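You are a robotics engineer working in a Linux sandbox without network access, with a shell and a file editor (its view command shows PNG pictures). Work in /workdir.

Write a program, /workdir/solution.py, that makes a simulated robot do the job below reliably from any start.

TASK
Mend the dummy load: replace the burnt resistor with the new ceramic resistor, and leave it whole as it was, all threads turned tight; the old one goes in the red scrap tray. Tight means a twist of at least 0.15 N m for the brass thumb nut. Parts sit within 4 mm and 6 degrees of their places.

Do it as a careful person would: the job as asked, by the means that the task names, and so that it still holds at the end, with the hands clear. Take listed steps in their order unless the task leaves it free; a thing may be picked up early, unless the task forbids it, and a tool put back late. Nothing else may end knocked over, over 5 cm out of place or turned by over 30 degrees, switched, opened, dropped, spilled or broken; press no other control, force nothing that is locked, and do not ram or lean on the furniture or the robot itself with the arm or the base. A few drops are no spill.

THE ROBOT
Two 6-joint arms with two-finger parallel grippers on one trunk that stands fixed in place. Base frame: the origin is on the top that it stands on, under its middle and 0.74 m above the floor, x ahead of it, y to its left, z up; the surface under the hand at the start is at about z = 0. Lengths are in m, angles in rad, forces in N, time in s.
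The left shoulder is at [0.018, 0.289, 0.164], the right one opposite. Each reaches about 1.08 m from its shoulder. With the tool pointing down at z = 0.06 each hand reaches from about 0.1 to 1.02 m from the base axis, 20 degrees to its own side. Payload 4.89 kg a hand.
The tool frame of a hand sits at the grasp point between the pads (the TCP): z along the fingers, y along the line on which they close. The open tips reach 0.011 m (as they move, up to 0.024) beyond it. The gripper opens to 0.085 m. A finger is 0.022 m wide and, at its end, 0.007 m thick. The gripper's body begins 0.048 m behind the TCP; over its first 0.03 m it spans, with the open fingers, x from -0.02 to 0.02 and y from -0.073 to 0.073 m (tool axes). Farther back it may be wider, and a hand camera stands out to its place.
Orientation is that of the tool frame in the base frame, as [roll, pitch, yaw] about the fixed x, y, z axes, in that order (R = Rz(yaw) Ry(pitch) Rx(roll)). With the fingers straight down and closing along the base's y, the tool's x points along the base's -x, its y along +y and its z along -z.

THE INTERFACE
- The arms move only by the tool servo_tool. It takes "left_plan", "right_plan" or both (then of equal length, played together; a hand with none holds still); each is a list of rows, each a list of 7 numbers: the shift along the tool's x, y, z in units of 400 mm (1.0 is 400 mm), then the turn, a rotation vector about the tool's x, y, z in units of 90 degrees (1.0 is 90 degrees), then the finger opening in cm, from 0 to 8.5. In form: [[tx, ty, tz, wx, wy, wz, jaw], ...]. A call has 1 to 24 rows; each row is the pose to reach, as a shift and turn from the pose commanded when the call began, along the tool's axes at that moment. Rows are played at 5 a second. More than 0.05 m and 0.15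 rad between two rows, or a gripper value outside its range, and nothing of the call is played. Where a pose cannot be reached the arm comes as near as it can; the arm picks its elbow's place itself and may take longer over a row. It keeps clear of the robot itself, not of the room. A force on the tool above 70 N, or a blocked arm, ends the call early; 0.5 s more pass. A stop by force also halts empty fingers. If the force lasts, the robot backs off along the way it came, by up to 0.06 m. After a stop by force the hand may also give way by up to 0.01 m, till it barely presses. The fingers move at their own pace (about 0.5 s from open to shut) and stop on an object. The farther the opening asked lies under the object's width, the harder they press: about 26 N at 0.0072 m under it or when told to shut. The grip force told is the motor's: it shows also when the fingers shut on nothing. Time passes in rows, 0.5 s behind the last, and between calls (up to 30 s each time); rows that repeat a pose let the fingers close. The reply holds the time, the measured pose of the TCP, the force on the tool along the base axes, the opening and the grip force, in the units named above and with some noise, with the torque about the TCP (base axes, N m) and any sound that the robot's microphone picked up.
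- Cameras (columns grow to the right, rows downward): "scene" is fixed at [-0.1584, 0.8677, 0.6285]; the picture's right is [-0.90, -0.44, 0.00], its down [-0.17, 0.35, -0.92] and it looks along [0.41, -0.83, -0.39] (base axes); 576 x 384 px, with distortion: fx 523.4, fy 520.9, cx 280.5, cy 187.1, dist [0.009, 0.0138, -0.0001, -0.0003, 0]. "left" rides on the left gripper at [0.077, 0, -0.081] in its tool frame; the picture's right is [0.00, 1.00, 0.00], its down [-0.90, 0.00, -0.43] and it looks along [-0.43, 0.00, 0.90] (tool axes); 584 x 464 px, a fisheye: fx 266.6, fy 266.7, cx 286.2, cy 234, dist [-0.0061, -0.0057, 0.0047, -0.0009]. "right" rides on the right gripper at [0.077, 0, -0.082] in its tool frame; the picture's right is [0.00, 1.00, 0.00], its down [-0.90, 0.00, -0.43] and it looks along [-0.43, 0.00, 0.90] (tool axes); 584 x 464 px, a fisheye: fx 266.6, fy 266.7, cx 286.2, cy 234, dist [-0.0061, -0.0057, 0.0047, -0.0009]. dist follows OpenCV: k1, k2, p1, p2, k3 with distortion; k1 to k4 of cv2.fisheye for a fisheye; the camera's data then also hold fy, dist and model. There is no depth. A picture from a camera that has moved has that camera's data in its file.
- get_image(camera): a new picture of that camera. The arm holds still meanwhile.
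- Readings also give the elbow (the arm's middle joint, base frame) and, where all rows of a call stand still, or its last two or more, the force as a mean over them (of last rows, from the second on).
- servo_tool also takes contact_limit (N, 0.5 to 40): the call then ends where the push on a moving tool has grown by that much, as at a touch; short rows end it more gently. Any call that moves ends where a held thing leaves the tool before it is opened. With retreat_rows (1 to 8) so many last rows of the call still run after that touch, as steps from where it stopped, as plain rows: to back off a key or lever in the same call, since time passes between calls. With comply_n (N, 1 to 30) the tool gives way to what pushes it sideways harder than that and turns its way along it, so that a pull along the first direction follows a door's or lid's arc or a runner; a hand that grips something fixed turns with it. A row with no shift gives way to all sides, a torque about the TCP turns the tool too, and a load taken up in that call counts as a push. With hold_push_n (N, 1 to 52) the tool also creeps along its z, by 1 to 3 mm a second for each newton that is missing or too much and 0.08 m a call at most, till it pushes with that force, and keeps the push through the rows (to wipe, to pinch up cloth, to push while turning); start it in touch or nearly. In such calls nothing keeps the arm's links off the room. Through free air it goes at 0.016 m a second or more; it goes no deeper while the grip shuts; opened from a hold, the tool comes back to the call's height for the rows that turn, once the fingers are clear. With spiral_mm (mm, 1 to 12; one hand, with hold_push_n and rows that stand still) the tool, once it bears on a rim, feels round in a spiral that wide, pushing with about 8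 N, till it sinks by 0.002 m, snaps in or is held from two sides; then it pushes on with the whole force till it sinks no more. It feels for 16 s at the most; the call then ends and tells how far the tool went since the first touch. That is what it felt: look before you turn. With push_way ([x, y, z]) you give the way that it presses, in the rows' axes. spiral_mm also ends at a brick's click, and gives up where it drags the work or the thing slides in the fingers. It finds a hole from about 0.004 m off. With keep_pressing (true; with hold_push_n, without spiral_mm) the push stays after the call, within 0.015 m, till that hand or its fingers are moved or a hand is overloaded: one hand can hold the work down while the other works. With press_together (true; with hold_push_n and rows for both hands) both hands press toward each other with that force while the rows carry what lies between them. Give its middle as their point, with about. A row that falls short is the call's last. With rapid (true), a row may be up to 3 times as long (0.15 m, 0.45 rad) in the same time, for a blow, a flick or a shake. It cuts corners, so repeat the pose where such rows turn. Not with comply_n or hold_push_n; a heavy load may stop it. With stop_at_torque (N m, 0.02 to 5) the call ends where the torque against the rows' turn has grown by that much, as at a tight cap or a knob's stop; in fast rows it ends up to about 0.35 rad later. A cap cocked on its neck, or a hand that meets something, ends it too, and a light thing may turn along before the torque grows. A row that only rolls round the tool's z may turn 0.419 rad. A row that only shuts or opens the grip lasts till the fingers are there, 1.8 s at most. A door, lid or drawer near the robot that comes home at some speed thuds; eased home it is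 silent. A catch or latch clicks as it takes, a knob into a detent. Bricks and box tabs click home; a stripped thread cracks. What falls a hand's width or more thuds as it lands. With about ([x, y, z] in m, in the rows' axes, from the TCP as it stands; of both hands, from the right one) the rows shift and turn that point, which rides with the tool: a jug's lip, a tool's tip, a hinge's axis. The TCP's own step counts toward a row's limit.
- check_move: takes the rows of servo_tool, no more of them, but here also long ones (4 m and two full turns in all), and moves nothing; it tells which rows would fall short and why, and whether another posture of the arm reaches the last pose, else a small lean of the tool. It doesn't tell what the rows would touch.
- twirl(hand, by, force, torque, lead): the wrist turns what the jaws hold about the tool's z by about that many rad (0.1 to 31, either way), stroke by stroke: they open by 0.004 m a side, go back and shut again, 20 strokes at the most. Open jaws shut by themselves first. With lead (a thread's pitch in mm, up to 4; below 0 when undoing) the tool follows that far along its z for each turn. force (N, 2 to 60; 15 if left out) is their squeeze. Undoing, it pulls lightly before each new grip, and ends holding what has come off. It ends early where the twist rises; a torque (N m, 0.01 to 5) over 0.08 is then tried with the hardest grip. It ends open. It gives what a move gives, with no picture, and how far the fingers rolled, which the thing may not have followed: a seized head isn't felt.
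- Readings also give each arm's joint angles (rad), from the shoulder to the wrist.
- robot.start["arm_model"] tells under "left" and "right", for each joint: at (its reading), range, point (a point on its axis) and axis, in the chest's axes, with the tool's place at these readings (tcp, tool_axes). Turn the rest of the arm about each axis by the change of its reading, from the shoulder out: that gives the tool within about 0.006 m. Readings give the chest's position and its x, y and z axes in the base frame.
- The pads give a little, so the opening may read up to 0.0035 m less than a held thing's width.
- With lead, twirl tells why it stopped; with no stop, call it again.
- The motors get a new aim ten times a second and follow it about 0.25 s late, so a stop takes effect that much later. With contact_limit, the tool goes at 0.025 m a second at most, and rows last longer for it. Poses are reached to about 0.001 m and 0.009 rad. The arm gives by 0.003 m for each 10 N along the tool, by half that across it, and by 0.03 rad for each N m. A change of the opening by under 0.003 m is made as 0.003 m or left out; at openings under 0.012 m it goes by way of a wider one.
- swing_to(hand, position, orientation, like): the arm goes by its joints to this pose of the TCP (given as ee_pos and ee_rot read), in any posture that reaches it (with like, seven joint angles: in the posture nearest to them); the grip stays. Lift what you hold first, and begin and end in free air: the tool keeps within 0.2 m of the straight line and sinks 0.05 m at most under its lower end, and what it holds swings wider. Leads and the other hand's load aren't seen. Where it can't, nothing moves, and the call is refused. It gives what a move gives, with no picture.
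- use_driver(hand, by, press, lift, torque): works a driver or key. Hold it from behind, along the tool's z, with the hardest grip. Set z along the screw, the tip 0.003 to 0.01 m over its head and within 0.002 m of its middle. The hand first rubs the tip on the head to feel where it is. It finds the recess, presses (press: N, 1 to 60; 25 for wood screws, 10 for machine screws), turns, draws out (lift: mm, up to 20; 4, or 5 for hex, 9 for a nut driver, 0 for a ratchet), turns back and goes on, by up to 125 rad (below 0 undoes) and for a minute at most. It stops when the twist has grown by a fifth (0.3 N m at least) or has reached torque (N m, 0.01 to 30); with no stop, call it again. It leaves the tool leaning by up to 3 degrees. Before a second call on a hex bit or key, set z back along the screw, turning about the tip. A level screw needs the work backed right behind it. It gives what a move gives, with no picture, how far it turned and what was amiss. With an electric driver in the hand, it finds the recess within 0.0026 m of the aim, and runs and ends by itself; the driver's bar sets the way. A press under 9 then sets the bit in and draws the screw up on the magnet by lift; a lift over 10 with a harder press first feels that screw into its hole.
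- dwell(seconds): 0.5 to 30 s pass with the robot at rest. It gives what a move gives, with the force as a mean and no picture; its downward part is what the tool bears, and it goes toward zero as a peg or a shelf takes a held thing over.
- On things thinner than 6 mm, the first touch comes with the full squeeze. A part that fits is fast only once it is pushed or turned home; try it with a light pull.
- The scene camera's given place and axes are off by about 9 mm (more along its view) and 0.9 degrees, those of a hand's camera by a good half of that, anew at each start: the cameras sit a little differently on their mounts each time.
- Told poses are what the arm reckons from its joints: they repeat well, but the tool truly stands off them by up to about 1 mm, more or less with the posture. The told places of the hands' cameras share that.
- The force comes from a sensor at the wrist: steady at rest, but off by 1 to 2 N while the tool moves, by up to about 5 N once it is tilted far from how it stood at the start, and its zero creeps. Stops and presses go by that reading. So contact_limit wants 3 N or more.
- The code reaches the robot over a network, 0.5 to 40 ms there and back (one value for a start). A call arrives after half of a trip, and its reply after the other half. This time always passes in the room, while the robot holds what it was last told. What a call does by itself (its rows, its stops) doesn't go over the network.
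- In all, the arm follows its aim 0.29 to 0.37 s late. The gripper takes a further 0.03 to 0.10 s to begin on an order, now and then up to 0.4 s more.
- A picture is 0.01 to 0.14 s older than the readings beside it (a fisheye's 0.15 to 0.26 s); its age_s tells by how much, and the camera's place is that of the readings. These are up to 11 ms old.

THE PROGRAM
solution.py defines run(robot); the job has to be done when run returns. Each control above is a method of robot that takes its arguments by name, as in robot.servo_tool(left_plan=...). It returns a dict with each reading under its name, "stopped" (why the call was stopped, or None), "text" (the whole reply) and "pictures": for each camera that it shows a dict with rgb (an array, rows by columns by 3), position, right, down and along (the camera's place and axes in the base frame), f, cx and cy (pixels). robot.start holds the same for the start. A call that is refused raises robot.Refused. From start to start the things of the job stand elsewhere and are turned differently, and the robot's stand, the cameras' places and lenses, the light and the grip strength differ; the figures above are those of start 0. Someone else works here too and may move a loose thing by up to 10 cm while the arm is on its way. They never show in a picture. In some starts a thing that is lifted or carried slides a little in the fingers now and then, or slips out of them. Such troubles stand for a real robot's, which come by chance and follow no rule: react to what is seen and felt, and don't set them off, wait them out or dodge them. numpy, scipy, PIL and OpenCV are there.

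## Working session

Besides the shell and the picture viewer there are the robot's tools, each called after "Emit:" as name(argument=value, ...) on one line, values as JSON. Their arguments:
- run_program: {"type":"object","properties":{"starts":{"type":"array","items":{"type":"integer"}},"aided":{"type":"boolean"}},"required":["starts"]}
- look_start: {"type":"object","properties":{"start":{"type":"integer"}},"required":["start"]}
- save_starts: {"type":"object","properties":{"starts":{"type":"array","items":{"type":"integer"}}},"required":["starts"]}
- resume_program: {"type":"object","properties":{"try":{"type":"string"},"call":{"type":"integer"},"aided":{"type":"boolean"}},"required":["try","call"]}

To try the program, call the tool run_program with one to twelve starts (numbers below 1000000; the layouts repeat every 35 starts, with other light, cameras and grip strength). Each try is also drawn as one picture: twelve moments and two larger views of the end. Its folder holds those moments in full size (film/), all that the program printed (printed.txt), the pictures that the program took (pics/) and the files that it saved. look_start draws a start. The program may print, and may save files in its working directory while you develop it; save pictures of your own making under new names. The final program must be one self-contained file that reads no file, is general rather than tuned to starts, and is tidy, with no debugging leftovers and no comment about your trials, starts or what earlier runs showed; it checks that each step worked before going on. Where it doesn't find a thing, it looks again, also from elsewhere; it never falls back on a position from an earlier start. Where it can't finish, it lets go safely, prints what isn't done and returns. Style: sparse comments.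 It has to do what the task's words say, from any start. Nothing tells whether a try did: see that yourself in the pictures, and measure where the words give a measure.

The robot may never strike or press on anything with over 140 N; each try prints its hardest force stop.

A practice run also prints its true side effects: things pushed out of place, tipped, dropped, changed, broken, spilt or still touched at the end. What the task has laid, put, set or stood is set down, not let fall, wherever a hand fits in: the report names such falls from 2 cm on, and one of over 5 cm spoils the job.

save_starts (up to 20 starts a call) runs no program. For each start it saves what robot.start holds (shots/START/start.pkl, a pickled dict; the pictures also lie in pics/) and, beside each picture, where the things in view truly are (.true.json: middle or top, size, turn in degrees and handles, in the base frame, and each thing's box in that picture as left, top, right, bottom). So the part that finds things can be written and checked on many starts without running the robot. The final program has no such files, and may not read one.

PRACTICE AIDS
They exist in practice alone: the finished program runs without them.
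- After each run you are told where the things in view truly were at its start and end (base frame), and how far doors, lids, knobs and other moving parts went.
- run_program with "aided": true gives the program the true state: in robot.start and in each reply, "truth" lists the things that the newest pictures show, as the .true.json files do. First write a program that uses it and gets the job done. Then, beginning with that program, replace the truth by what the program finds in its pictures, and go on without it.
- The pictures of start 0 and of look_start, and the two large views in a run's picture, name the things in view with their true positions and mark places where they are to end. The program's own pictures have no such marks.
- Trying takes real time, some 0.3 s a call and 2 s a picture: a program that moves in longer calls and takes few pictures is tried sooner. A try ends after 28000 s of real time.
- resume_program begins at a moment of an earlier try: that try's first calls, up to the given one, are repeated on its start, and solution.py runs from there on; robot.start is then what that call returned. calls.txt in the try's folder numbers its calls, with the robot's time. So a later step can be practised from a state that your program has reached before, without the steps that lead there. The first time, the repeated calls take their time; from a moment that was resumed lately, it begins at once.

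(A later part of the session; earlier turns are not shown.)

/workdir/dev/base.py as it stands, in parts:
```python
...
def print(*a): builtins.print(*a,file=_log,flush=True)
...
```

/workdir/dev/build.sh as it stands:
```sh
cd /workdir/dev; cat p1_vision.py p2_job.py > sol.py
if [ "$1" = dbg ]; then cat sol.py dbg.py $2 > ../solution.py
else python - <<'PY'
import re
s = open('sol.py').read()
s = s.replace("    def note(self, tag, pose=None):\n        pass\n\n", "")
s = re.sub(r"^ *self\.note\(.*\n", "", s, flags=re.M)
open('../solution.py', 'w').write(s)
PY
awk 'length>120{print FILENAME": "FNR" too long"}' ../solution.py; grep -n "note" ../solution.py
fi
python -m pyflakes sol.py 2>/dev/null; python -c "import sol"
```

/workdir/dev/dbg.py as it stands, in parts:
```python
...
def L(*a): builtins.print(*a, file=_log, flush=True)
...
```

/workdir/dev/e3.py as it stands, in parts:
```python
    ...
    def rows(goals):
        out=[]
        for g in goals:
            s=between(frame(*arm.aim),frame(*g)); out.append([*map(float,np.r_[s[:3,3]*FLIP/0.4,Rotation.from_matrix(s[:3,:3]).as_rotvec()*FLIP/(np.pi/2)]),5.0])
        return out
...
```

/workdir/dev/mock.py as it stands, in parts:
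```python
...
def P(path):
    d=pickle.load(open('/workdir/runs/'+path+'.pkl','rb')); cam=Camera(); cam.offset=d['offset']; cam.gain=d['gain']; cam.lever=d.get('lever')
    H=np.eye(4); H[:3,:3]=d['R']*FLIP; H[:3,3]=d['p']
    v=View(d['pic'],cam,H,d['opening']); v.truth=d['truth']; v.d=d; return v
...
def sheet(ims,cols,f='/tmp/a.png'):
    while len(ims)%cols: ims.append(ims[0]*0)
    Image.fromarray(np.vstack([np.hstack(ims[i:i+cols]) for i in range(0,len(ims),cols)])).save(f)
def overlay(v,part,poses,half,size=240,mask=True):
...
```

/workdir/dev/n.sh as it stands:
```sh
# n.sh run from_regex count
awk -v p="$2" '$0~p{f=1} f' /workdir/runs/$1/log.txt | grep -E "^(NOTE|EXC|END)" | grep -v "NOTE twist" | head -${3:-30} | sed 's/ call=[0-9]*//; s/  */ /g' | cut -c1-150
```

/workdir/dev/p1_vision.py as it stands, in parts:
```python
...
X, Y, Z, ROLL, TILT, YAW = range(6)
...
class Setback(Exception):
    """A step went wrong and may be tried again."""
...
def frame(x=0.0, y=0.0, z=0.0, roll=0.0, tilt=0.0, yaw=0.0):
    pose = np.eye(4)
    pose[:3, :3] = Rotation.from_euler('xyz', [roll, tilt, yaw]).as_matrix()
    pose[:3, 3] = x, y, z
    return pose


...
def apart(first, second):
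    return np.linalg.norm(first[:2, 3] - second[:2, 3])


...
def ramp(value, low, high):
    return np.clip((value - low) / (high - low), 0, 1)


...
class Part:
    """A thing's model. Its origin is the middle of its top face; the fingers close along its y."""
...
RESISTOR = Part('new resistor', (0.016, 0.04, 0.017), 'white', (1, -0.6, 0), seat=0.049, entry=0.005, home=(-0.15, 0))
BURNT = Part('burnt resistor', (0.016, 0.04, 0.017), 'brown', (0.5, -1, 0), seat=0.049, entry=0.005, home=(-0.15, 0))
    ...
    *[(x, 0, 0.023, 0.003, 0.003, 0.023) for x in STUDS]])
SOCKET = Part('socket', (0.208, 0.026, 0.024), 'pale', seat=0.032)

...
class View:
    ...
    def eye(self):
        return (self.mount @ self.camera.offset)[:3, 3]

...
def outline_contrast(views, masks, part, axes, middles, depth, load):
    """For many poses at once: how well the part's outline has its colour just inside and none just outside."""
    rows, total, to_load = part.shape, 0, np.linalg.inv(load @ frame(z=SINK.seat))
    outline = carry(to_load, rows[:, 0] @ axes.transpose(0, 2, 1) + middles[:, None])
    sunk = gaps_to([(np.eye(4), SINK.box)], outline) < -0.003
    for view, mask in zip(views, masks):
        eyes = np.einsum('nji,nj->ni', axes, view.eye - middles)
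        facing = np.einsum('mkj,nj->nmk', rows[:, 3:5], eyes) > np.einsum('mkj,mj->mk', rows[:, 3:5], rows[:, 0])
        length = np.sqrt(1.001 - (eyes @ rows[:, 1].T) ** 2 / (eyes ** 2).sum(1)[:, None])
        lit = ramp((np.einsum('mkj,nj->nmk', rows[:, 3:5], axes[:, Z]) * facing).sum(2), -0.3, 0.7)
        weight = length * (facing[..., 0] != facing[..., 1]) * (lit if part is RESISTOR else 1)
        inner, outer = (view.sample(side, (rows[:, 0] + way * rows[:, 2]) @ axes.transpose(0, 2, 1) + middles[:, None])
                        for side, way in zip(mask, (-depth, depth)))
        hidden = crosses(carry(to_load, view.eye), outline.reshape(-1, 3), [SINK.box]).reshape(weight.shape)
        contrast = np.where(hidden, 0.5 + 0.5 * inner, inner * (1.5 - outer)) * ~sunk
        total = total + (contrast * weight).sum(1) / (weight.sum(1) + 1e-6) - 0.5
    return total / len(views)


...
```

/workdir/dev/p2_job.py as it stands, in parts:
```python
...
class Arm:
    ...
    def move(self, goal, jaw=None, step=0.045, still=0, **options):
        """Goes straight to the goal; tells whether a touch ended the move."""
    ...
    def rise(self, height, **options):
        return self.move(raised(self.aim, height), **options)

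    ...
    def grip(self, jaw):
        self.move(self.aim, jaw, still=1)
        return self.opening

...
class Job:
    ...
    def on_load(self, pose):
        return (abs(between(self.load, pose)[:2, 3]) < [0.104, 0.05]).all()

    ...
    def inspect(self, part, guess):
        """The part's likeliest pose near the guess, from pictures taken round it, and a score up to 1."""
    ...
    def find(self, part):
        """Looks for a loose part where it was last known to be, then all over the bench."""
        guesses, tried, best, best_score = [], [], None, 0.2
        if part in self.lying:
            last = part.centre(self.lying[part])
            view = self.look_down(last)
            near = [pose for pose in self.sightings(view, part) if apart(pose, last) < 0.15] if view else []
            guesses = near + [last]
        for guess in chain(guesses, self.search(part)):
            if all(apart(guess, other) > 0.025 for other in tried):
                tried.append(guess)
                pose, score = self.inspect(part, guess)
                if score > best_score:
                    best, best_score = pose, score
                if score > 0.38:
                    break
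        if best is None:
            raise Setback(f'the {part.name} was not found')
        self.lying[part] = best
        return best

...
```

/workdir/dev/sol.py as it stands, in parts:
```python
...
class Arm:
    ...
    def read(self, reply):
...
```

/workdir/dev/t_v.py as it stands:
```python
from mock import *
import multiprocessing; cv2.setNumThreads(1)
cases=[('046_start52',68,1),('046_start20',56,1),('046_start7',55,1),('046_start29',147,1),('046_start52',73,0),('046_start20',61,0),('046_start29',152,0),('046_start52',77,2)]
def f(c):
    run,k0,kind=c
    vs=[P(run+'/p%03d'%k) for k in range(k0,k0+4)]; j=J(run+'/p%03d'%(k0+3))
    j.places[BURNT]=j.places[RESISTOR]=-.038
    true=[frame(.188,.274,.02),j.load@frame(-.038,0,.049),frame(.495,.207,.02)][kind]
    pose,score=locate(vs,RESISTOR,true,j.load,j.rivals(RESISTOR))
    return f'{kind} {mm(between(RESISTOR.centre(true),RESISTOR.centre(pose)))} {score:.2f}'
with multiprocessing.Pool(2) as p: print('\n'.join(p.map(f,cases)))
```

```bash
cd /workdir/dev; python - <<'EOF'
s=open('p1_vision.py').read()
s=s.replace("""SOCKET = Part('socket', (0.208, 0.026, 0.024), 'pale', seat=0.032)""","""SOCKET = Part('socket', (0.208, 0.026, 0.024), 'pale', seat=0.032,
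              boxes=[(0.0945 * k, 0, -0.012, 0.0095, 0.013, 0.012) for k in (-1, 1)])""")
open('p1_vision.py','w').write(s)
EOF
sh build.sh dbg; python t_v.py; cp p1_vision.py /tmp/p1_lit.py; sed -i 's/ \* (lit if part is RESISTOR else 1)//' p1_vision.py; sh build.sh dbg; echo nolit; python t_v.py;  cp /tmp/p1_lit.py p1_vision.py; sed -i 's/ \* (lit if part is RESISTOR else 1)/ * lit/' p1_vision.py; sh build.sh dbg; python loc2.py 'nut|burnt|hood|clamp' | sed 's/ ev .*//' | awk '{printf "%s%s", $0, (NR%2?" | ":"\n")}'; cp /tmp/p1_lit.py p1_vision.py
```

```text
1 [   0.7    0.3    1.5    0.     0.  -179.7] 0.53
1 [ 0.3 -1.1  0.9  0.   0.   0. ] 0.62
1 [   0.1    1.     1.6 -180.     0.  -179.5] 0.60
1 [ 1.1  0.3 -0.6  0.1 90.   0. ] 0.50
0 [  0.4  -0.8  -5.2 179.7  90.    0. ] 0.32
0 [  0.4  28.4  -5.7  -0.1 -90.    0. ] 0.32
0 [ -0.7  -1.5  -7.1 179.9 -90.    0. ] 0.27
2 [ 19.   14.2   4.9 106.  -90.    0. ] 0.23
nolit
1 [  0.4   0.4   2.3 180.    0.    0.5] 0.46
1 [ 0.3 -0.9  1.3  0.   0.  -0.2] 0.56
1 [-0.   0.9  2.   0.   0.  -0. ] 0.53
1 [ 0.7  0.3 -0.1  0.   0.   0. ] 0.39
0 [   0.     0.3    5.  -179.9   90.     0. ] 0.38
0 [ 0.2 19.4  7.8  0.   0.  -0.3] 0.37
0 [ -1.1   0.3   4.8 180.    0.  179.7] 0.40
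2 [   8.1   -0.9    4.4    0.     0.  -179.1] 0.28
3 clamp bar s=0.78 err [-0.6 -0.5 -0.1] tilt 0/0 | 9 clamp bar s=0.75 err [-0.7 -0.1 -0.6] tilt 0/180
15 clamp bar s=0.79 err [-0.   0.4 -1.9] tilt 0/0 | 21 clamp bar s=0.77 err [-0.5  0.6 -1.2] tilt 0/0
27 clamp bar s=0.75 err [ 0.5  0.9 -1.2] tilt 90/90 | 37 clamp bar s=0.76 err [-0.3 -0.8 -0.3] tilt 0/180
41 clamp bar s=0.72 err [-0.1  0.5 -1.5] tilt 0/180 | 46 clamp bar s=0.78 err [-0.5  0.4  0.1] tilt 20/0
53 clamp bar s=0.76 err [-1.3 -1.1 -0.8] tilt 0/0 | 59 clamp bar s=0.79 err [-0.1  1.2  0.1] tilt 23/156
2 hood s=0.53 err [-0.2 -1.1 -2.6] tilt 180/162 | 8 hood s=0.61 err [-0.4  0.2 -2.4] tilt 180/180
14 hood s=0.62 err [-0.4 -0.4 -2.3] tilt 180/180 | 20 hood s=0.64 err [-0.1  0.4 -2.5] tilt 180/180
26 hood s=0.81 err [ 0.8  0.8 -0.2] tilt 0/0 | 33 hood s=0.69 err [ 1.2 -0.3 -0.8] tilt 30/30
36 hood s=0.54 err [-0.3 -0.3 -2.9] tilt 180/180 | 40 hood s=0.53 err [ 0.1  0.2 -2.5] tilt 180/180
45 hood s=0.49 err [-0.1  0.  -3.6] tilt 180/161 | 49 hood s=0.75 err [ 0.1  0.2 -0.7] tilt 27/26
52 hood s=0.74 err [-0.3 -0.6 -1.2] tilt 0/0 | 58 hood s=0.78 err [ 0.9  0.4 -0.7] tilt 0/0
0 right thu s=0.69 err [ 0.4 -0.3  0.5] tilt 90/90 | 1 left thum s=0.70 err [-0.3  0.   0.1] tilt 90/90
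6 right thu s=0.56 err [-1.1 -0.2 -0. ] tilt 90/90 | 12 right thu s=0.66 err [-0.1 -0.2 -0.8] tilt 90/90
13 left thum s=0.72 err [ 0.2  0.2 -0.8] tilt 0/0 | 18 right thu s=0.76 err [ 0.3  0.3 -0.5] tilt 0/0
19 left thum s=0.77 err [ 0.3  0.9 -0.9] tilt 0/0 | 24 right thu s=0.77 err [ 1.1  0.3 -0.8] tilt 0/0
25 left thum s=0.77 err [ 0.1  0.1 -0.5] tilt 0/0 | 31 right thu s=0.78 err [ 0.7 -0.  -0.9] tilt 0/0
32 left thum s=0.57 err [3.4 0.3 1.2] tilt 90/90 | 34 right thu s=0.75 err [-0.2  0.2 -0.6] tilt 0/0
35 left thum s=0.64 err [-0.2 -0.9 -0.1] tilt 90/90 | 38 right thu s=0.45 err [-1.8 -1.9 -3.4] tilt 180/128
43 right thu s=0.75 err [-0.5  0.4 -0.1] tilt 180/180 | 44 left thum s=0.79 err [-0.2 -0.1  0.9] tilt 90/90
47 right thu s=0.72 err [ 0.1 -0.7 -0.2] tilt 180/180 | 48 left thum s=0.78 err [ 0.5  0.6 -0. ] tilt 0/0
50 right thu s=0.57 err [-0.8 -0.9 -3.1] tilt 0/35 | 51 left thum s=0.71 err [-0.3 -0.8 -0.7] tilt 0/0
56 right thu s=0.81 err [ 1.   0.3 -0.5] tilt 0/0 | 57 left thum s=0.60 err [ 0.7  0.5 -0.7] tilt 90/90
4 burnt res s=0.58 err [ 0.5 -0.1 -3.6] tilt 0/0 | 10 burnt res s=0.61 err [-0.3  0.1 -3.1] tilt 0/0
16 burnt res s=0.60 err [-0.5 -0.1 -1.3] tilt 0/90 | 22 burnt res s=0.71 err [ 0.4  0.8 -2.1] tilt 0/90
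28 burnt res s=0.61 err [ 2.1  1.9 -0.9] tilt 0/177 | 42 burnt res s=0.61 err [ 0.5  0.7 -1.7] tilt 0/180
54 burnt res s=0.61 err [-1.5 -1.  -0.4] tilt 0/0 | 
```

```bash
cd /workdir/dev; python - <<'EOF'
s=open('p2_job.py').read()
s=s.replace('''                pose, score = self.inspect(part, guess)
''','''                pose, score = self.inspect(part, guess)
                score -= 0.07 * sum(apart(pose, hand) < 0.04 for hand in self.failed_grasps)
''')
open('p2_job.py','w').write(s)
s=open('p1_vision.py').read()
s=s.replace('''        lit = ramp((np.einsum('mkj,nj->nmk', rows[:, 3:5], axes[:, Z]) * facing).sum(2), -0.3, 0.7)
        weight = length * (facing[..., 0] != facing[..., 1]) * (lit if part is RESISTOR else 1)
''','''        weight = length * (facing[..., 0] != facing[..., 1])
        if part is RESISTOR:    # its sides look white only where light falls on them
            weight *= ramp((np.einsum('mkj,nj->nmk', rows[:, 3:5], axes[:, Z]) * facing).sum(2), -0.3, 0.7)
''')
open('p1_vision.py','w').write(s)
EOF
cat > drops4.py <<'EOF'

# ---- resistor drops over the load only
_rng = np.random.default_rng()
_travel = Job.travel
_state = dict(n={BURNT: 0, RESISTOR: 0}, keep=[])
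def _trav(self, goal, jaw=None):
    part, arm = self.held, self.arm
    if part in (BURNT, RESISTOR) and self.carrying is part.hold and _state['n'][part] < (2 if part is BURNT else 3) and np.linalg.norm((goal - arm.aim)[:2]) > 0.03:
        out, back = self.on_load(arm.pose) and part is BURNT, self.on_load(frame(*goal))
        if out or back:
            _state['n'][part] += 1
            route = self.route(goal)
            f = _rng.uniform(0.05, 0.7); f = f if out else 1 - f
            for p in route[:-1]: arm.move(p, step=0.025)
            g = arm.aim + f * (route[-1] - arm.aim)
            g[:2] += _rng.normal(size=2) * 0.002; g[YAW] += _rng.normal() * 0.08; g[TILT] += _rng.normal() * 0.1; g[Z] += 0.004
            arm.move(g, step=0.025)
            arm.grip(arm.opening + 0.008); arm.rise(0.02); arm.grip(0.0)
            L('NOTE DROP', part.name, round(f, 2), arm.at[:3].round(3))
            raise Setback('dropped on purpose')
    return _travel(self, goal, jaw)
Job.travel = _trav
_steps = Job.steps
Job.steps = lambda self: _steps(self)[:9]
ATTEMPTS = 10
EOF
sh build.sh dbg drops4.py
```

```text
(no output)
```

Emit:
run_program(starts=[20,7,14,29,41,52], aided=true)

```text
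start 20: the program ran to its end; ended at 921 s after 695 calls; force stops 0; side effects: none; picture: runs/047_start20/film.png
truly, at the start (base frame, m): ceramic resistor middle [0.429, -0.174, 0.019], turned 153.0 degrees; grey vented hood middle [0.33, 0.03, 0.057], turned -90.0 degrees; brass thumb nut middle [0.33, 0.094, 0.079], turned -90.0 degrees; brass thumb nut middle [0.33, -0.034, 0.079], turned -90.0 degrees; red scrap tray top [0.255, -0.185, 0.014], turned -90.0 degrees; dummy load leaflet middle [0.574, 0.061, 0.133], turned -91.0 degrees; finned heat sink middle [0.329, 0.021, 0.049], turned -90.0 degrees; green job board middle [0.32, 0.03, 0.012], turned -90.0 degrees
truly, at the end (base frame, m): ceramic resistor middle [0.329, 0.067, 0.051], turned -90.0 degrees; ceramic resistor middle [0.329, 0.03, 0.051], turned -90.0 degrees; ceramic resistor middle [0.329, -0.009, 0.051], turned -90.0 degrees; orange clamp bar middle [0.427, 0.03, 0.015], turned -89.0 degrees; grey vented hood middle [0.33, 0.214, 0.025], turned -150.0 degrees; brass thumb nut middle [0.226, 0.095, 0.017], turned -88.0 degrees; brass thumb nut middle [0.226, -0.035, 0.017], turned -88.0 degrees; burnt resistor middle [0.256, -0.185, 0.023], turned -180.0 degrees; red scrap tray top [0.255, -0.185, 0.014], turned -90.0 degrees; finned heat sink middle [0.329, 0.021, 0.049], turned -90.0 degrees; green job board middle [0.32, 0.03, 0.012], turned -90.0 degrees; dummy load leaflet middle [0.574, 0.061, 0.133], turned -91.0 degrees; red scrap tray middle [0.255, -0.185, 0.022], turned -90.0 degrees; duster middle [0.302, 0.501, 0.018], its own corners [[0.232, 0.476, 0.001], [0.18, 0.528, 0.007], [0.45, 0.507, 0.001], [0.328, 0.386, 0.001]], 28% lying open
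Setback: dropped on purpose.
Setback: dropped on purpose.
Setback: dropped on purpose.
Setback: dropped on purpose.
The dummy load is mended.

start 7: the program ran to its end; ended at 1011 s after 767 calls; force stops 0; side effects: none; picture: runs/047_start7/film.png
truly, at the start (base frame, m): ceramic resistor middle [0.426, -0.1, 0.019], turned -155.0 degrees; grey vented hood middle [0.33, 0.03, 0.057], turned -90.0 degrees; brass thumb nut middle [0.33, 0.094, 0.079], turned -90.0 degrees; brass thumb nut middle [0.33, -0.034, 0.079], turned -90.0 degrees; red scrap tray top [0.255, -0.185, 0.014], turned -90.0 degrees; dummy load leaflet middle [0.589, 0.073, 0.133], turned -92.0 degrees; finned heat sink middle [0.329, 0.021, 0.049], turned -90.0 degrees; green job board middle [0.32, 0.03, 0.012], turned -90.0 degrees
truly, at the end (base frame, m): ceramic resistor middle [0.33, 0.067, 0.051], turned -90.0 degrees; ceramic resistor middle [0.33, 0.03, 0.051], turned -90.0 degrees; ceramic resistor middle [0.329, -0.008, 0.051], turned -90.0 degrees; orange clamp bar middle [0.426, 0.03, 0.015], turned -90.0 degrees; grey vented hood middle [0.331, 0.214, 0.025], turned -150.0 degrees; brass thumb nut middle [0.226, 0.094, 0.017], turned -75.0 degrees; brass thumb nut middle [0.226, -0.033, 0.017], turned -68.0 degrees; burnt resistor middle [0.255, -0.185, 0.023], turned 179.0 degrees; red scrap tray top [0.255, -0.185, 0.014], turned -90.0 degrees; finned heat sink middle [0.329, 0.021, 0.049], turned -90.0 degrees; green job board middle [0.32, 0.03, 0.012], turned -90.0 degrees; dummy load leaflet middle [0.589, 0.073, 0.133], turned -92.0 degrees; red scrap tray middle [0.255, -0.185, 0.022], turned -90.0 degrees; duster middle [0.302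, 0.501, 0.018], its own corners [[0.232, 0.476, 0.001], [0.18, 0.528, 0.007], [0.45, 0.507, 0.001], [0.328, 0.386, 0.001]], 28% lying open
Setback: dropped on purpose.
Setback: dropped on purpose.
Setback: dropped on purpose.
Setback: dropped on purpose.
The dummy load is mended.

start 14: the program ran to its end; ended at 1944 s after 1725 calls; force stops 0; side effects: none; picture: runs/047_start14/film.png
truly, at the start (base frame, m): ceramic resistor middle [0.414, 0.134, 0.019], turned 68.0 degrees; grey vented hood middle [0.33, 0.08, 0.057], turned -90.0 degrees; brass thumb nut middle [0.33, 0.144, 0.079], turned -90.0 degrees; brass thumb nut middle [0.33, 0.016, 0.079], turned -90.0 degrees; red scrap tray top [0.255, -0.135, 0.014], turned -90.0 degrees; dummy load leaflet middle [0.581, -0.001, 0.133], turned -92.0 degrees; red scrap tray middle [0.255, -0.135, 0.022], turned -90.0 degrees
truly, at the end (base frame, m): ceramic resistor middle [0.33, 0.117, 0.051], turned -90.0 degrees; ceramic resistor middle [0.33, 0.08, 0.051], turned -90.0 degrees; ceramic resistor middle [0.477, 0.022, 0.009], turned -4.0 degrees; orange clamp bar middle [0.426, 0.024, 0.015], turned -90.0 degrees; grey vented hood middle [0.33, 0.264, 0.025], turned -30.0 degrees; brass thumb nut middle [0.227, 0.144, 0.017], turned -76.0 degrees; brass thumb nut middle [0.226, 0.016, 0.017], turned -71.0 degrees; burnt resistor middle [0.256, -0.135, 0.023], turned -180.0 degrees; red scrap tray top [0.255, -0.135, 0.014], turned -90.0 degrees; dummy load leaflet middle [0.584, -0.001, 0.133], turned -91.0 degrees; finned heat sink middle [0.329, 0.071, 0.049], turned -90.0 degrees; green job board middle [0.32, 0.08, 0.012], turned -90.0 degrees; red scrap tray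 middle [0.255, -0.135, 0.022], turned -90.0 degrees
Setback: dropped on purpose.
Setback: dropped on purpose.
Setback: dropped on purpose.
Setback: dropped on purpose.
Setback: the new resistor was not found.
Setback: the new resistor was not found.
Setback: the fingers met something at the new resistor.
Setback: the new resistor was not between the fingers.
Setback: the new resistor was not found.
Setback: the new resistor was not found.
Setback: the new resistor was not found.
Not done: fitting the new resistor.

start 29: the program ran to its end; ended at 1383 s after 1093 calls; force stops 0; side effects: none; picture: runs/047_start29/film.png
truly, at the start (base frame, m): ceramic resistor middle [0.34, 0.153, 0.019], turned 68.0 degrees; grey vented hood middle [0.33, 0.03, 0.057], turned -90.0 degrees; brass thumb nut middle [0.33, 0.094, 0.079], turned -90.0 degrees; brass thumb nut middle [0.33, -0.034, 0.079], turned -90.0 degrees; red scrap tray top [0.255, -0.185, 0.014], turned -90.0 degrees; dummy load leaflet middle [0.584, 0.027, 0.133], turned -87.0 degrees; finned heat sink middle [0.33, 0.021, 0.049], turned -90.0 degrees; red scrap tray middle [0.255, -0.185, 0.022], turned -90.0 degrees; green job board middle [0.32, 0.03, 0.012], turned -90.0 degrees; duster middle [0.302, 0.501, 0.018], its own corners [[0.232, 0.476, 0.001], [0.18, 0.528, 0.007], [0.45, 0.506, 0.001], [0.328, 0.386, 0.001]], 28% lying open
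truly, at the end (base frame, m): ceramic resistor middle [0.33, 0.067, 0.051], turned -90.0 degrees; ceramic resistor middle [0.33, 0.03, 0.051], turned -90.0 degrees; ceramic resistor middle [0.33, -0.008, 0.051], turned -90.0 degrees; orange clamp bar middle [0.427, 0.03, 0.015], turned -90.0 degrees; grey vented hood middle [0.323, 0.23, 0.025], turned -150.0 degrees; brass thumb nut middle [0.226, 0.094, 0.017], turned -70.0 degrees; brass thumb nut middle [0.226, -0.034, 0.017], turned -64.0 degrees; burnt resistor middle [0.256, -0.185, 0.023], turned -180.0 degrees; red scrap tray top [0.255, -0.185, 0.014], turned -90.0 degrees; finned heat sink middle [0.329, 0.021, 0.049], turned -90.0 degrees; green job board middle [0.32, 0.03, 0.012], turned -90.0 degrees; dummy load leaflet middle [0.584, 0.027, 0.133], turned -87.0 degrees; red scrap tray middle [0.255, -0.185, 0.022], turned -90.0 degrees; duster middle [0.302, 0.501, 0.018], its own corners [[0.232, 0.476, 0.001], [0.18, 0.528, 0.007], [0.45, 0.506, 0.001], [0.328, 0.386, 0.001]], 28% lying open
Setback: dropped on purpose.
Setback: dropped on purpose.
Setback: dropped on purpose.
Setback: dropped on purpose.
The dummy load is mended.

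start 41: the program ran to its end; ended at 1451 s after 1100 calls; force stops 0; side effects: none; picture: runs/047_start41/film.png
truly, at the start (base frame, m): ceramic resistor middle [0.365, 0.253, 0.019], turned 133.0 degrees; grey vented hood middle [0.33, 0.13, 0.057], turned -90.0 degrees; brass thumb nut middle [0.33, 0.194, 0.079], turned -90.0 degrees; brass thumb nut middle [0.33, 0.066, 0.079], turned -90.0 degrees; red scrap tray top [0.255, -0.085, 0.014], turned -90.0 degrees; dummy load leaflet middle [0.582, 0.099, 0.133], turned -91.0 degrees; finned heat sink middle [0.33, 0.121, 0.049], turned -90.0 degrees; green job board middle [0.32, 0.13, 0.012], turned -90.0 degrees; red scrap tray middle [0.255, -0.085, 0.022], turned -90.0 degrees
truly, at the end (base frame, m): ceramic resistor middle [0.33, 0.168, 0.051], turned -90.0 degrees; ceramic resistor middle [0.33, 0.13, 0.051], turned -90.0 degrees; ceramic resistor middle [0.331, 0.093, 0.051], turned -90.0 degrees; orange clamp bar middle [0.427, 0.131, 0.015], turned -89.0 degrees; grey vented hood middle [0.33, 0.314, 0.025], turned -150.0 degrees; brass thumb nut middle [0.226, 0.194, 0.017], turned -82.0 degrees; brass thumb nut middle [0.226, 0.066, 0.017], turned -72.0 degrees; burnt resistor middle [0.256, -0.084, 0.023], turned 0.0 degrees; red scrap tray top [0.256, -0.085, 0.014], turned -90.0 degrees; finned heat sink middle [0.33, 0.121, 0.049], turned -90.0 degrees; green job board middle [0.32, 0.13, 0.012], turned -90.0 degrees; dummy load leaflet middle [0.582, 0.099, 0.133], turned -91.0 degrees; red scrap tray middle [0.256, -0.085, 0.022], turned -90.0 degrees; duster middle [0.302, 0.601, 0.018], its own corners [[0.232, 0.576, 0.001], [0.18, 0.628, 0.007],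 [0.45, 0.606, 0.001], [0.328, 0.486, 0.001]], 28% lying open
Setback: dropped on purpose.
Setback: dropped on purpose.
Setback: dropped on purpose.
Setback: dropped on purpose.
The dummy load is mended.

start 52: the program ran to its end; ended at 855 s after 703 calls; force stops 0; side effects: none; picture: runs/047_start52/film.png
truly, at the start (base frame, m): ceramic resistor middle [0.349, 0.143, 0.019], turned 64.0 degrees; grey vented hood middle [0.33, 0.03, 0.057], turned -90.0 degrees; brass thumb nut middle [0.33, 0.094, 0.079], turned -90.0 degrees; brass thumb nut middle [0.33, -0.034, 0.079], turned -90.0 degrees; red scrap tray top [0.255, -0.185, 0.014], turned -90.0 degrees; dummy load leaflet middle [0.596, 0.018, 0.133], turned -89.0 degrees; red scrap tray middle [0.255, -0.185, 0.022], turned -90.0 degrees; finned heat sink middle [0.33, 0.021, 0.049], turned -90.0 degrees; green job board middle [0.32, 0.03, 0.012], turned -90.0 degrees
truly, at the end (base frame, m): ceramic resistor middle [0.33, 0.067, 0.051], turned -90.0 degrees; ceramic resistor middle [0.33, 0.03, 0.051], turned -90.0 degrees; ceramic resistor middle [0.33, -0.008, 0.051], turned -90.0 degrees; orange clamp bar middle [0.426, 0.03, 0.015], turned -90.0 degrees; grey vented hood middle [0.33, 0.222, 0.025], turned -150.0 degrees; brass thumb nut middle [0.226, 0.094, 0.017], turned -76.0 degrees; brass thumb nut middle [0.226, -0.034, 0.017], turned -88.0 degrees; burnt resistor middle [0.256, -0.185, 0.022], turned -165.0 degrees; red scrap tray top [0.255, -0.185, 0.014], turned -90.0 degrees; finned heat sink middle [0.329, 0.021, 0.049], turned -90.0 degrees; green job board middle [0.32, 0.03, 0.012], turned -90.0 degrees; dummy load leaflet middle [0.596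, 0.018, 0.133], turned -89.0 degrees; red scrap tray middle [0.255, -0.185, 0.022], turned -90.0 degrees; duster middle [0.302, 0.501, 0.018], its own corners [[0.232, 0.476, 0.001], [0.18, 0.528, 0.007], [0.45, 0.506, 0.001], [0.328, 0.386, 0.001]], 28% lying open
Setback: dropped on purpose.
Setback: the burnt resistor was not between the fingers.
Setback: dropped on purpose.
Setback: dropped on purpose.
Setback: dropped on purpose.
The dummy load is mended.
```

```bash
cd /workdir; sh dev/n.sh 047_start14 "NOTE DROP new" 200 | grep -v "posture" | head -40;  awk '/NOTE DROP new/{f=1} f' runs/047_start14/log.txt | grep -o "('ceramic r', \[0.[3-5][^)]*)" | grep -v "0.051\]" | uniq | head
```

```text
NOTE DROP new resistor 0.56 [0.29 0.04 0.11]
EXC Setback dropped on purpose
NOTE located new resistor 0.73 t=596 pic=65 [227.3 35.5 19.1 73.6 90. 0. ]
NOTE rearrange spare 0.012 width 0.04 t=604 pic=66 [220.8 57.4 34.7 0. 60. 106.4]
NOTE to t=604 pic=66 [338.1 -78.3 33.1 0. -30. 120. ]
NOTE set 2.4 t=631 pic=66 
NOTE located new resistor 0.81 t=650 pic=71 [334.6 -72.4 19.1 60.1 90. 0. ]
NOTE rearrange spare 0.012 width 0.04 t=658 pic=72 [330.4 -65.1 33.9 0. 0. 119.9]
NOTE to t=658 pic=72 [ 353.9 -112.2 33.9 0. 0. 150. ]
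NOTE set -0.0 t=677 pic=72 
NOTE located new resistor 0.81 t=696 pic=77 [ 361.6 -116.9 18.5 30. 90. 0. ]
NOTE rearrange spare 0.012 width 0.04 t=704 pic=78 [ 349.2 -109.8 36.4 0. -30. -30. ]
NOTE to t=704 pic=78 [346.9 -79.8 24.7 0. 60. -60. ]
NOTE set 6.4 t=727 pic=78 
NOTE located new resistor 0.79 t=750 pic=83 [338.6 -64.6 27.9 0. 0. -60.8]
NOTE DROP new resistor 0.69 [0.35 0.04 0.11]
EXC Setback dropped on purpose
NOTE located new resistor 0.75 t=796 pic=89 [366. 35.6 53.1 -97.3 76. 174.1]
NOTE rearrange spare 0.012 width 0.04 t=804 pic=90 [369.5 44.2 68.4 13.9 0. 91.6]
NOTE to t=804 pic=90 [329.9 -71.6 34.4 0. 1.8 90. ]
NOTE set 0.5 t=827 pic=90 
NOTE located new resistor 0.79 t=848 pic=96 [330.1 -72.4 27.2 0. 0. 89.4]
NOTE DROP new resistor 0.36 [0.38 0.04 0.11]
EXC Setback dropped on purpose
NOTE located new resistor 0.13 t=890 pic=103 [343. 80.2 27.7 90. 0. 93.7]
NOTE located new resistor 0.25 t=904 pic=106 [490.4 -78.4 30. 0. 0. -2.2]
NOTE located new resistor 0.08 t=918 pic=110 [329. 71.7 57.5 0. 0. -95.8]
NOTE located new resistor 0.31 t=945 pic=115 [178.9 323.8 4.6 178.6 90. 0. ]
NOTE located new resistor 0.18 t=964 pic=119 [188. 323.8 -3.6 180. 0. 1.1]
NOTE located new resistor 0.12 t=985 pic=124 [341.5 81.4 33.3 90. -0. 93.2]
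NOTE located new resistor 0.28 t=998 pic=127 [508.2 205.3 11.4 180. 0. -79.3]
NOTE located new resistor 0.15 t=1018 pic=132 [334.3 113.7 33. -90. 0. -90.4]
EXC Setback the new resistor was not found
NOTE located new resistor 0.14 t=1054 pic=140 [321.1 79.9 33.1 -90. 0. 90.4]
NOTE located new resistor 0.29 t=1068 pic=143 [499.1 -77.4 21. 1.6 90. 0. ]
NOTE located new resistor 0.09 t=1083 pic=147 [330.3 71.8 42.4 180. 0. 84. ]
NOTE located new resistor 0.29 t=1110 pic=152 [ 178.4 324.1 6.2 -179.6 90. 0. ]
NOTE located new resistor 0.20 t=1129 pic=156 [ 188.6 351.9 14.4 0. 0. -179.3]
NOTE located new resistor 0.12 t=1150 pic=161 [324. 81.2 33. -90. -0. 91.5]
NOTE located new resistor 0.16 t=1171 pic=166 [332.8 122.6 32.9 90. 0. 180. ]
('ceramic r', [0.33, -0.065, 0.018], 162.0, 90)
('ceramic r', [0.355, -0.112, 0.018], 161.0, 90)
('ceramic r', [0.339, -0.064, 0.019], 120.0, 0)
('ceramic r', [0.366, 0.044, 0.053], -89.0, 14)
('ceramic r', [0.33, -0.072, 0.019], -91.0, 0)
('ceramic r', [0.33, -0.072, 0.019], -90.0, 0)
('ceramic r', [0.477, 0.022, 0.009], -4.0, 180)
```

```bash
cd /workdir/dev; cat > t_v2.py <<'EOF'
from mock import *
import glob
true=frame(.477,.022,.0175,yaw=np.radians(86))
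ims=[]
for k in (98,99,104,111,112,120):
    v=P('047_start14/p%03d'%k); print(k,v.eye.round(3))
    ims.append(overlay(v,RESISTOR,[true],0.09,300,mask=False)); ims.append(overlay(v,RESISTOR,[true],0.09,300,mask=True))
sheet(ims,4)
EOF
python t_v2.py
```

```text
98 [0.34 0.09 0.21]
99 [0.39 0.04 0.21]
104 [ 0.4  -0.06  0.21]
111 [0.3  0.07 0.37]
112 [0.26 0.41 0.21]
120 [ 0.28 -0.13  0.35]
```

View /tmp/a.png

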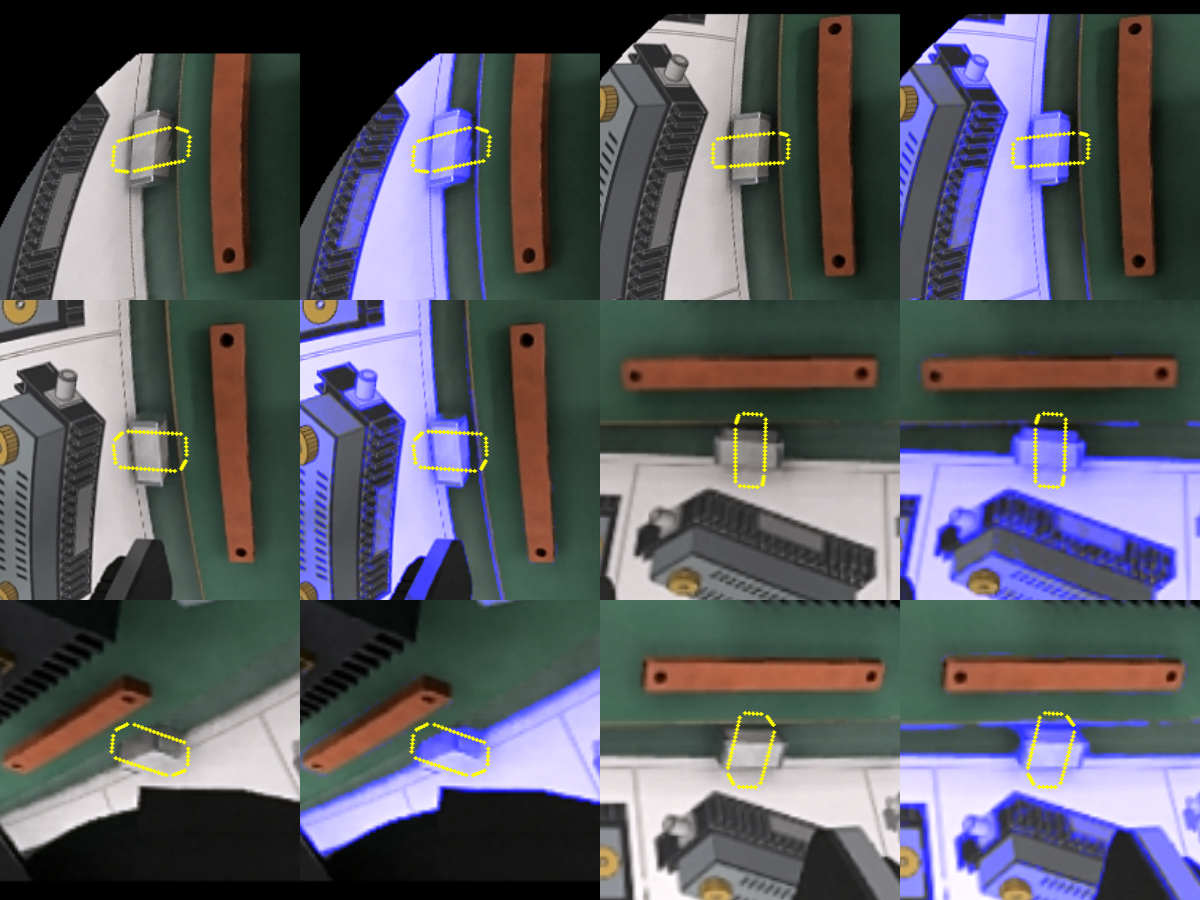

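```bash
cd /workdir; sh dev/build.sh; python -m pyflakes solution.py; wc -l solution.py; grep -n "#" solution.py | cut -c1-150; grep -n "'dun'" -B1 -A3 solution.py | head -12; sed -n '/^def outline_contrast/,/^def gaps_to/p' solution.py; cp solution.py dev/final_a.py
```

```text
1516 solution.py
13:FLIP = np.array([-1.0, 1.0, -1.0])      # tool axes to hand axes: z up, the camera on the -x side
19:BOARD_TINT = np.array([-0.37, -0.16])   # log(R/G), log(B/G)
44:# A way to hold a part: the hand's pose in the part's axes, the width held, and the part's pose when it is put down.
126:# An edge sample is a row of six vectors: point, tangent, way out, two face normals, colour weights.
179:        self.free = free        # the axes on which one picture tells its place in the fingers
183:        self.seat = seat        # the height of its top in the load
184:        self.entry = entry      # how far over the seat the studs or the pocket begin to guide it
185:        self.grip = grip        # the height of the grasp point over its top
186:        self.home = home        # where it is best put by, in the load's axes
245:# The load's origin lies on the board under its middle, with x through the studs.
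265:        self.lever = None       # from the grasp point to the camera, in the camera's axes
491:        if part is RESISTOR:    # its sides look white only where light falls on them
749:        self.load = self.bench = None       # the load's pose now, and as first seen
752:        self.lying = {}                     # the last known poses of loose things
754:        self.held = self.inside = None      # the part in the fingers and its pose there
755:        self.carrying = None                # how it is held, once it has been lifted
757:        self.last_shift = np.zeros(2)       # how far off its measured place the last part went in
758:        self.hood_play = np.eye(4)          # how far the hood sits off the middle of its place
761:    # What is known of the bench
814:    # Moving and looking
886:    # Finding things
1042:    # Taking and putting
1103:        self.inside[Y, 3] = 0.0     # the fingers centre it better than the camera can tell
1195:    # Parts that lie badly
1291:    # Threads
1380:    # The steps
332-            'white': lambda: self.tint('pale') * np.maximum(ramp(blue, 0.04, 0.01), ramp(light, 85, 110)),
333:            'dun': lambda: (ramp(red - blue, -0.02, 0.06) * ramp(red + 0.12 * shade, -0.12, -0.02)
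334-                              * ramp(red, 0.4, 0.3) * ramp(blue + 0.25 * shade, -0.36, -0.26) * ramp(light, 100, 80)),
335:            'brown': lambda: cv2.morphologyEx(self.tint('dun'), cv2.MORPH_OPEN, np.ones((3, 3))),
336-            'solid': lambda: 1 - self.tint('green'),
337-        }[name]().astype(np.float32)
338-
def outline_contrast(views, masks, part, axes, middles, depth, load):
    """For many poses at once: how well the part's outline has its colour just inside and none just outside."""
    rows, total, to_load = part.shape, 0, np.linalg.inv(load @ frame(z=SINK.seat))
    outline = carry(to_load, rows[:, 0] @ axes.transpose(0, 2, 1) + middles[:, None])
    sunk = gaps_to([(np.eye(4), SINK.box)], outline) < -0.003
    for view, mask in zip(views, masks):
        eyes = np.einsum('nji,nj->ni', axes, view.eye - middles)
        facing = np.einsum('mkj,nj->nmk', rows[:, 3:5], eyes) > np.einsum('mkj,mj->mk', rows[:, 3:5], rows[:, 0])
        length = np.sqrt(1.001 - (eyes @ rows[:, 1].T) ** 2 / (eyes ** 2).sum(1)[:, None])
        weight = length * (facing[..., 0] != facing[..., 1])
        if part is RESISTOR:    # its sides look white only where light falls on them
            weight *= ramp((np.einsum('mkj,nj->nmk', rows[:, 3:5], axes[:, Z]) * facing).sum(2), -0.3, 0.7)
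        inner, outer = (view.sample(side, (rows[:, 0] + way * rows[:, 2]) @ axes.transpose(0, 2, 1) + middles[:, None])
                        for side, way in zip(mask, (-depth, depth)))
        hidden = crosses(carry(to_load, view.eye), outline.reshape(-1, 3), [SINK.box]).reshape(weight.shape)
        contrast = np.where(hidden, 0.5 + 0.5 * inner, inner * (1.5 - outer)) * ~sunk
        total = total + (contrast * weight).sum(1) / (weight.sum(1) + 1e-6) - 0.5
    return total / len(views)


def gaps_to(things, points):
python3.13: No module named pyflakes
```

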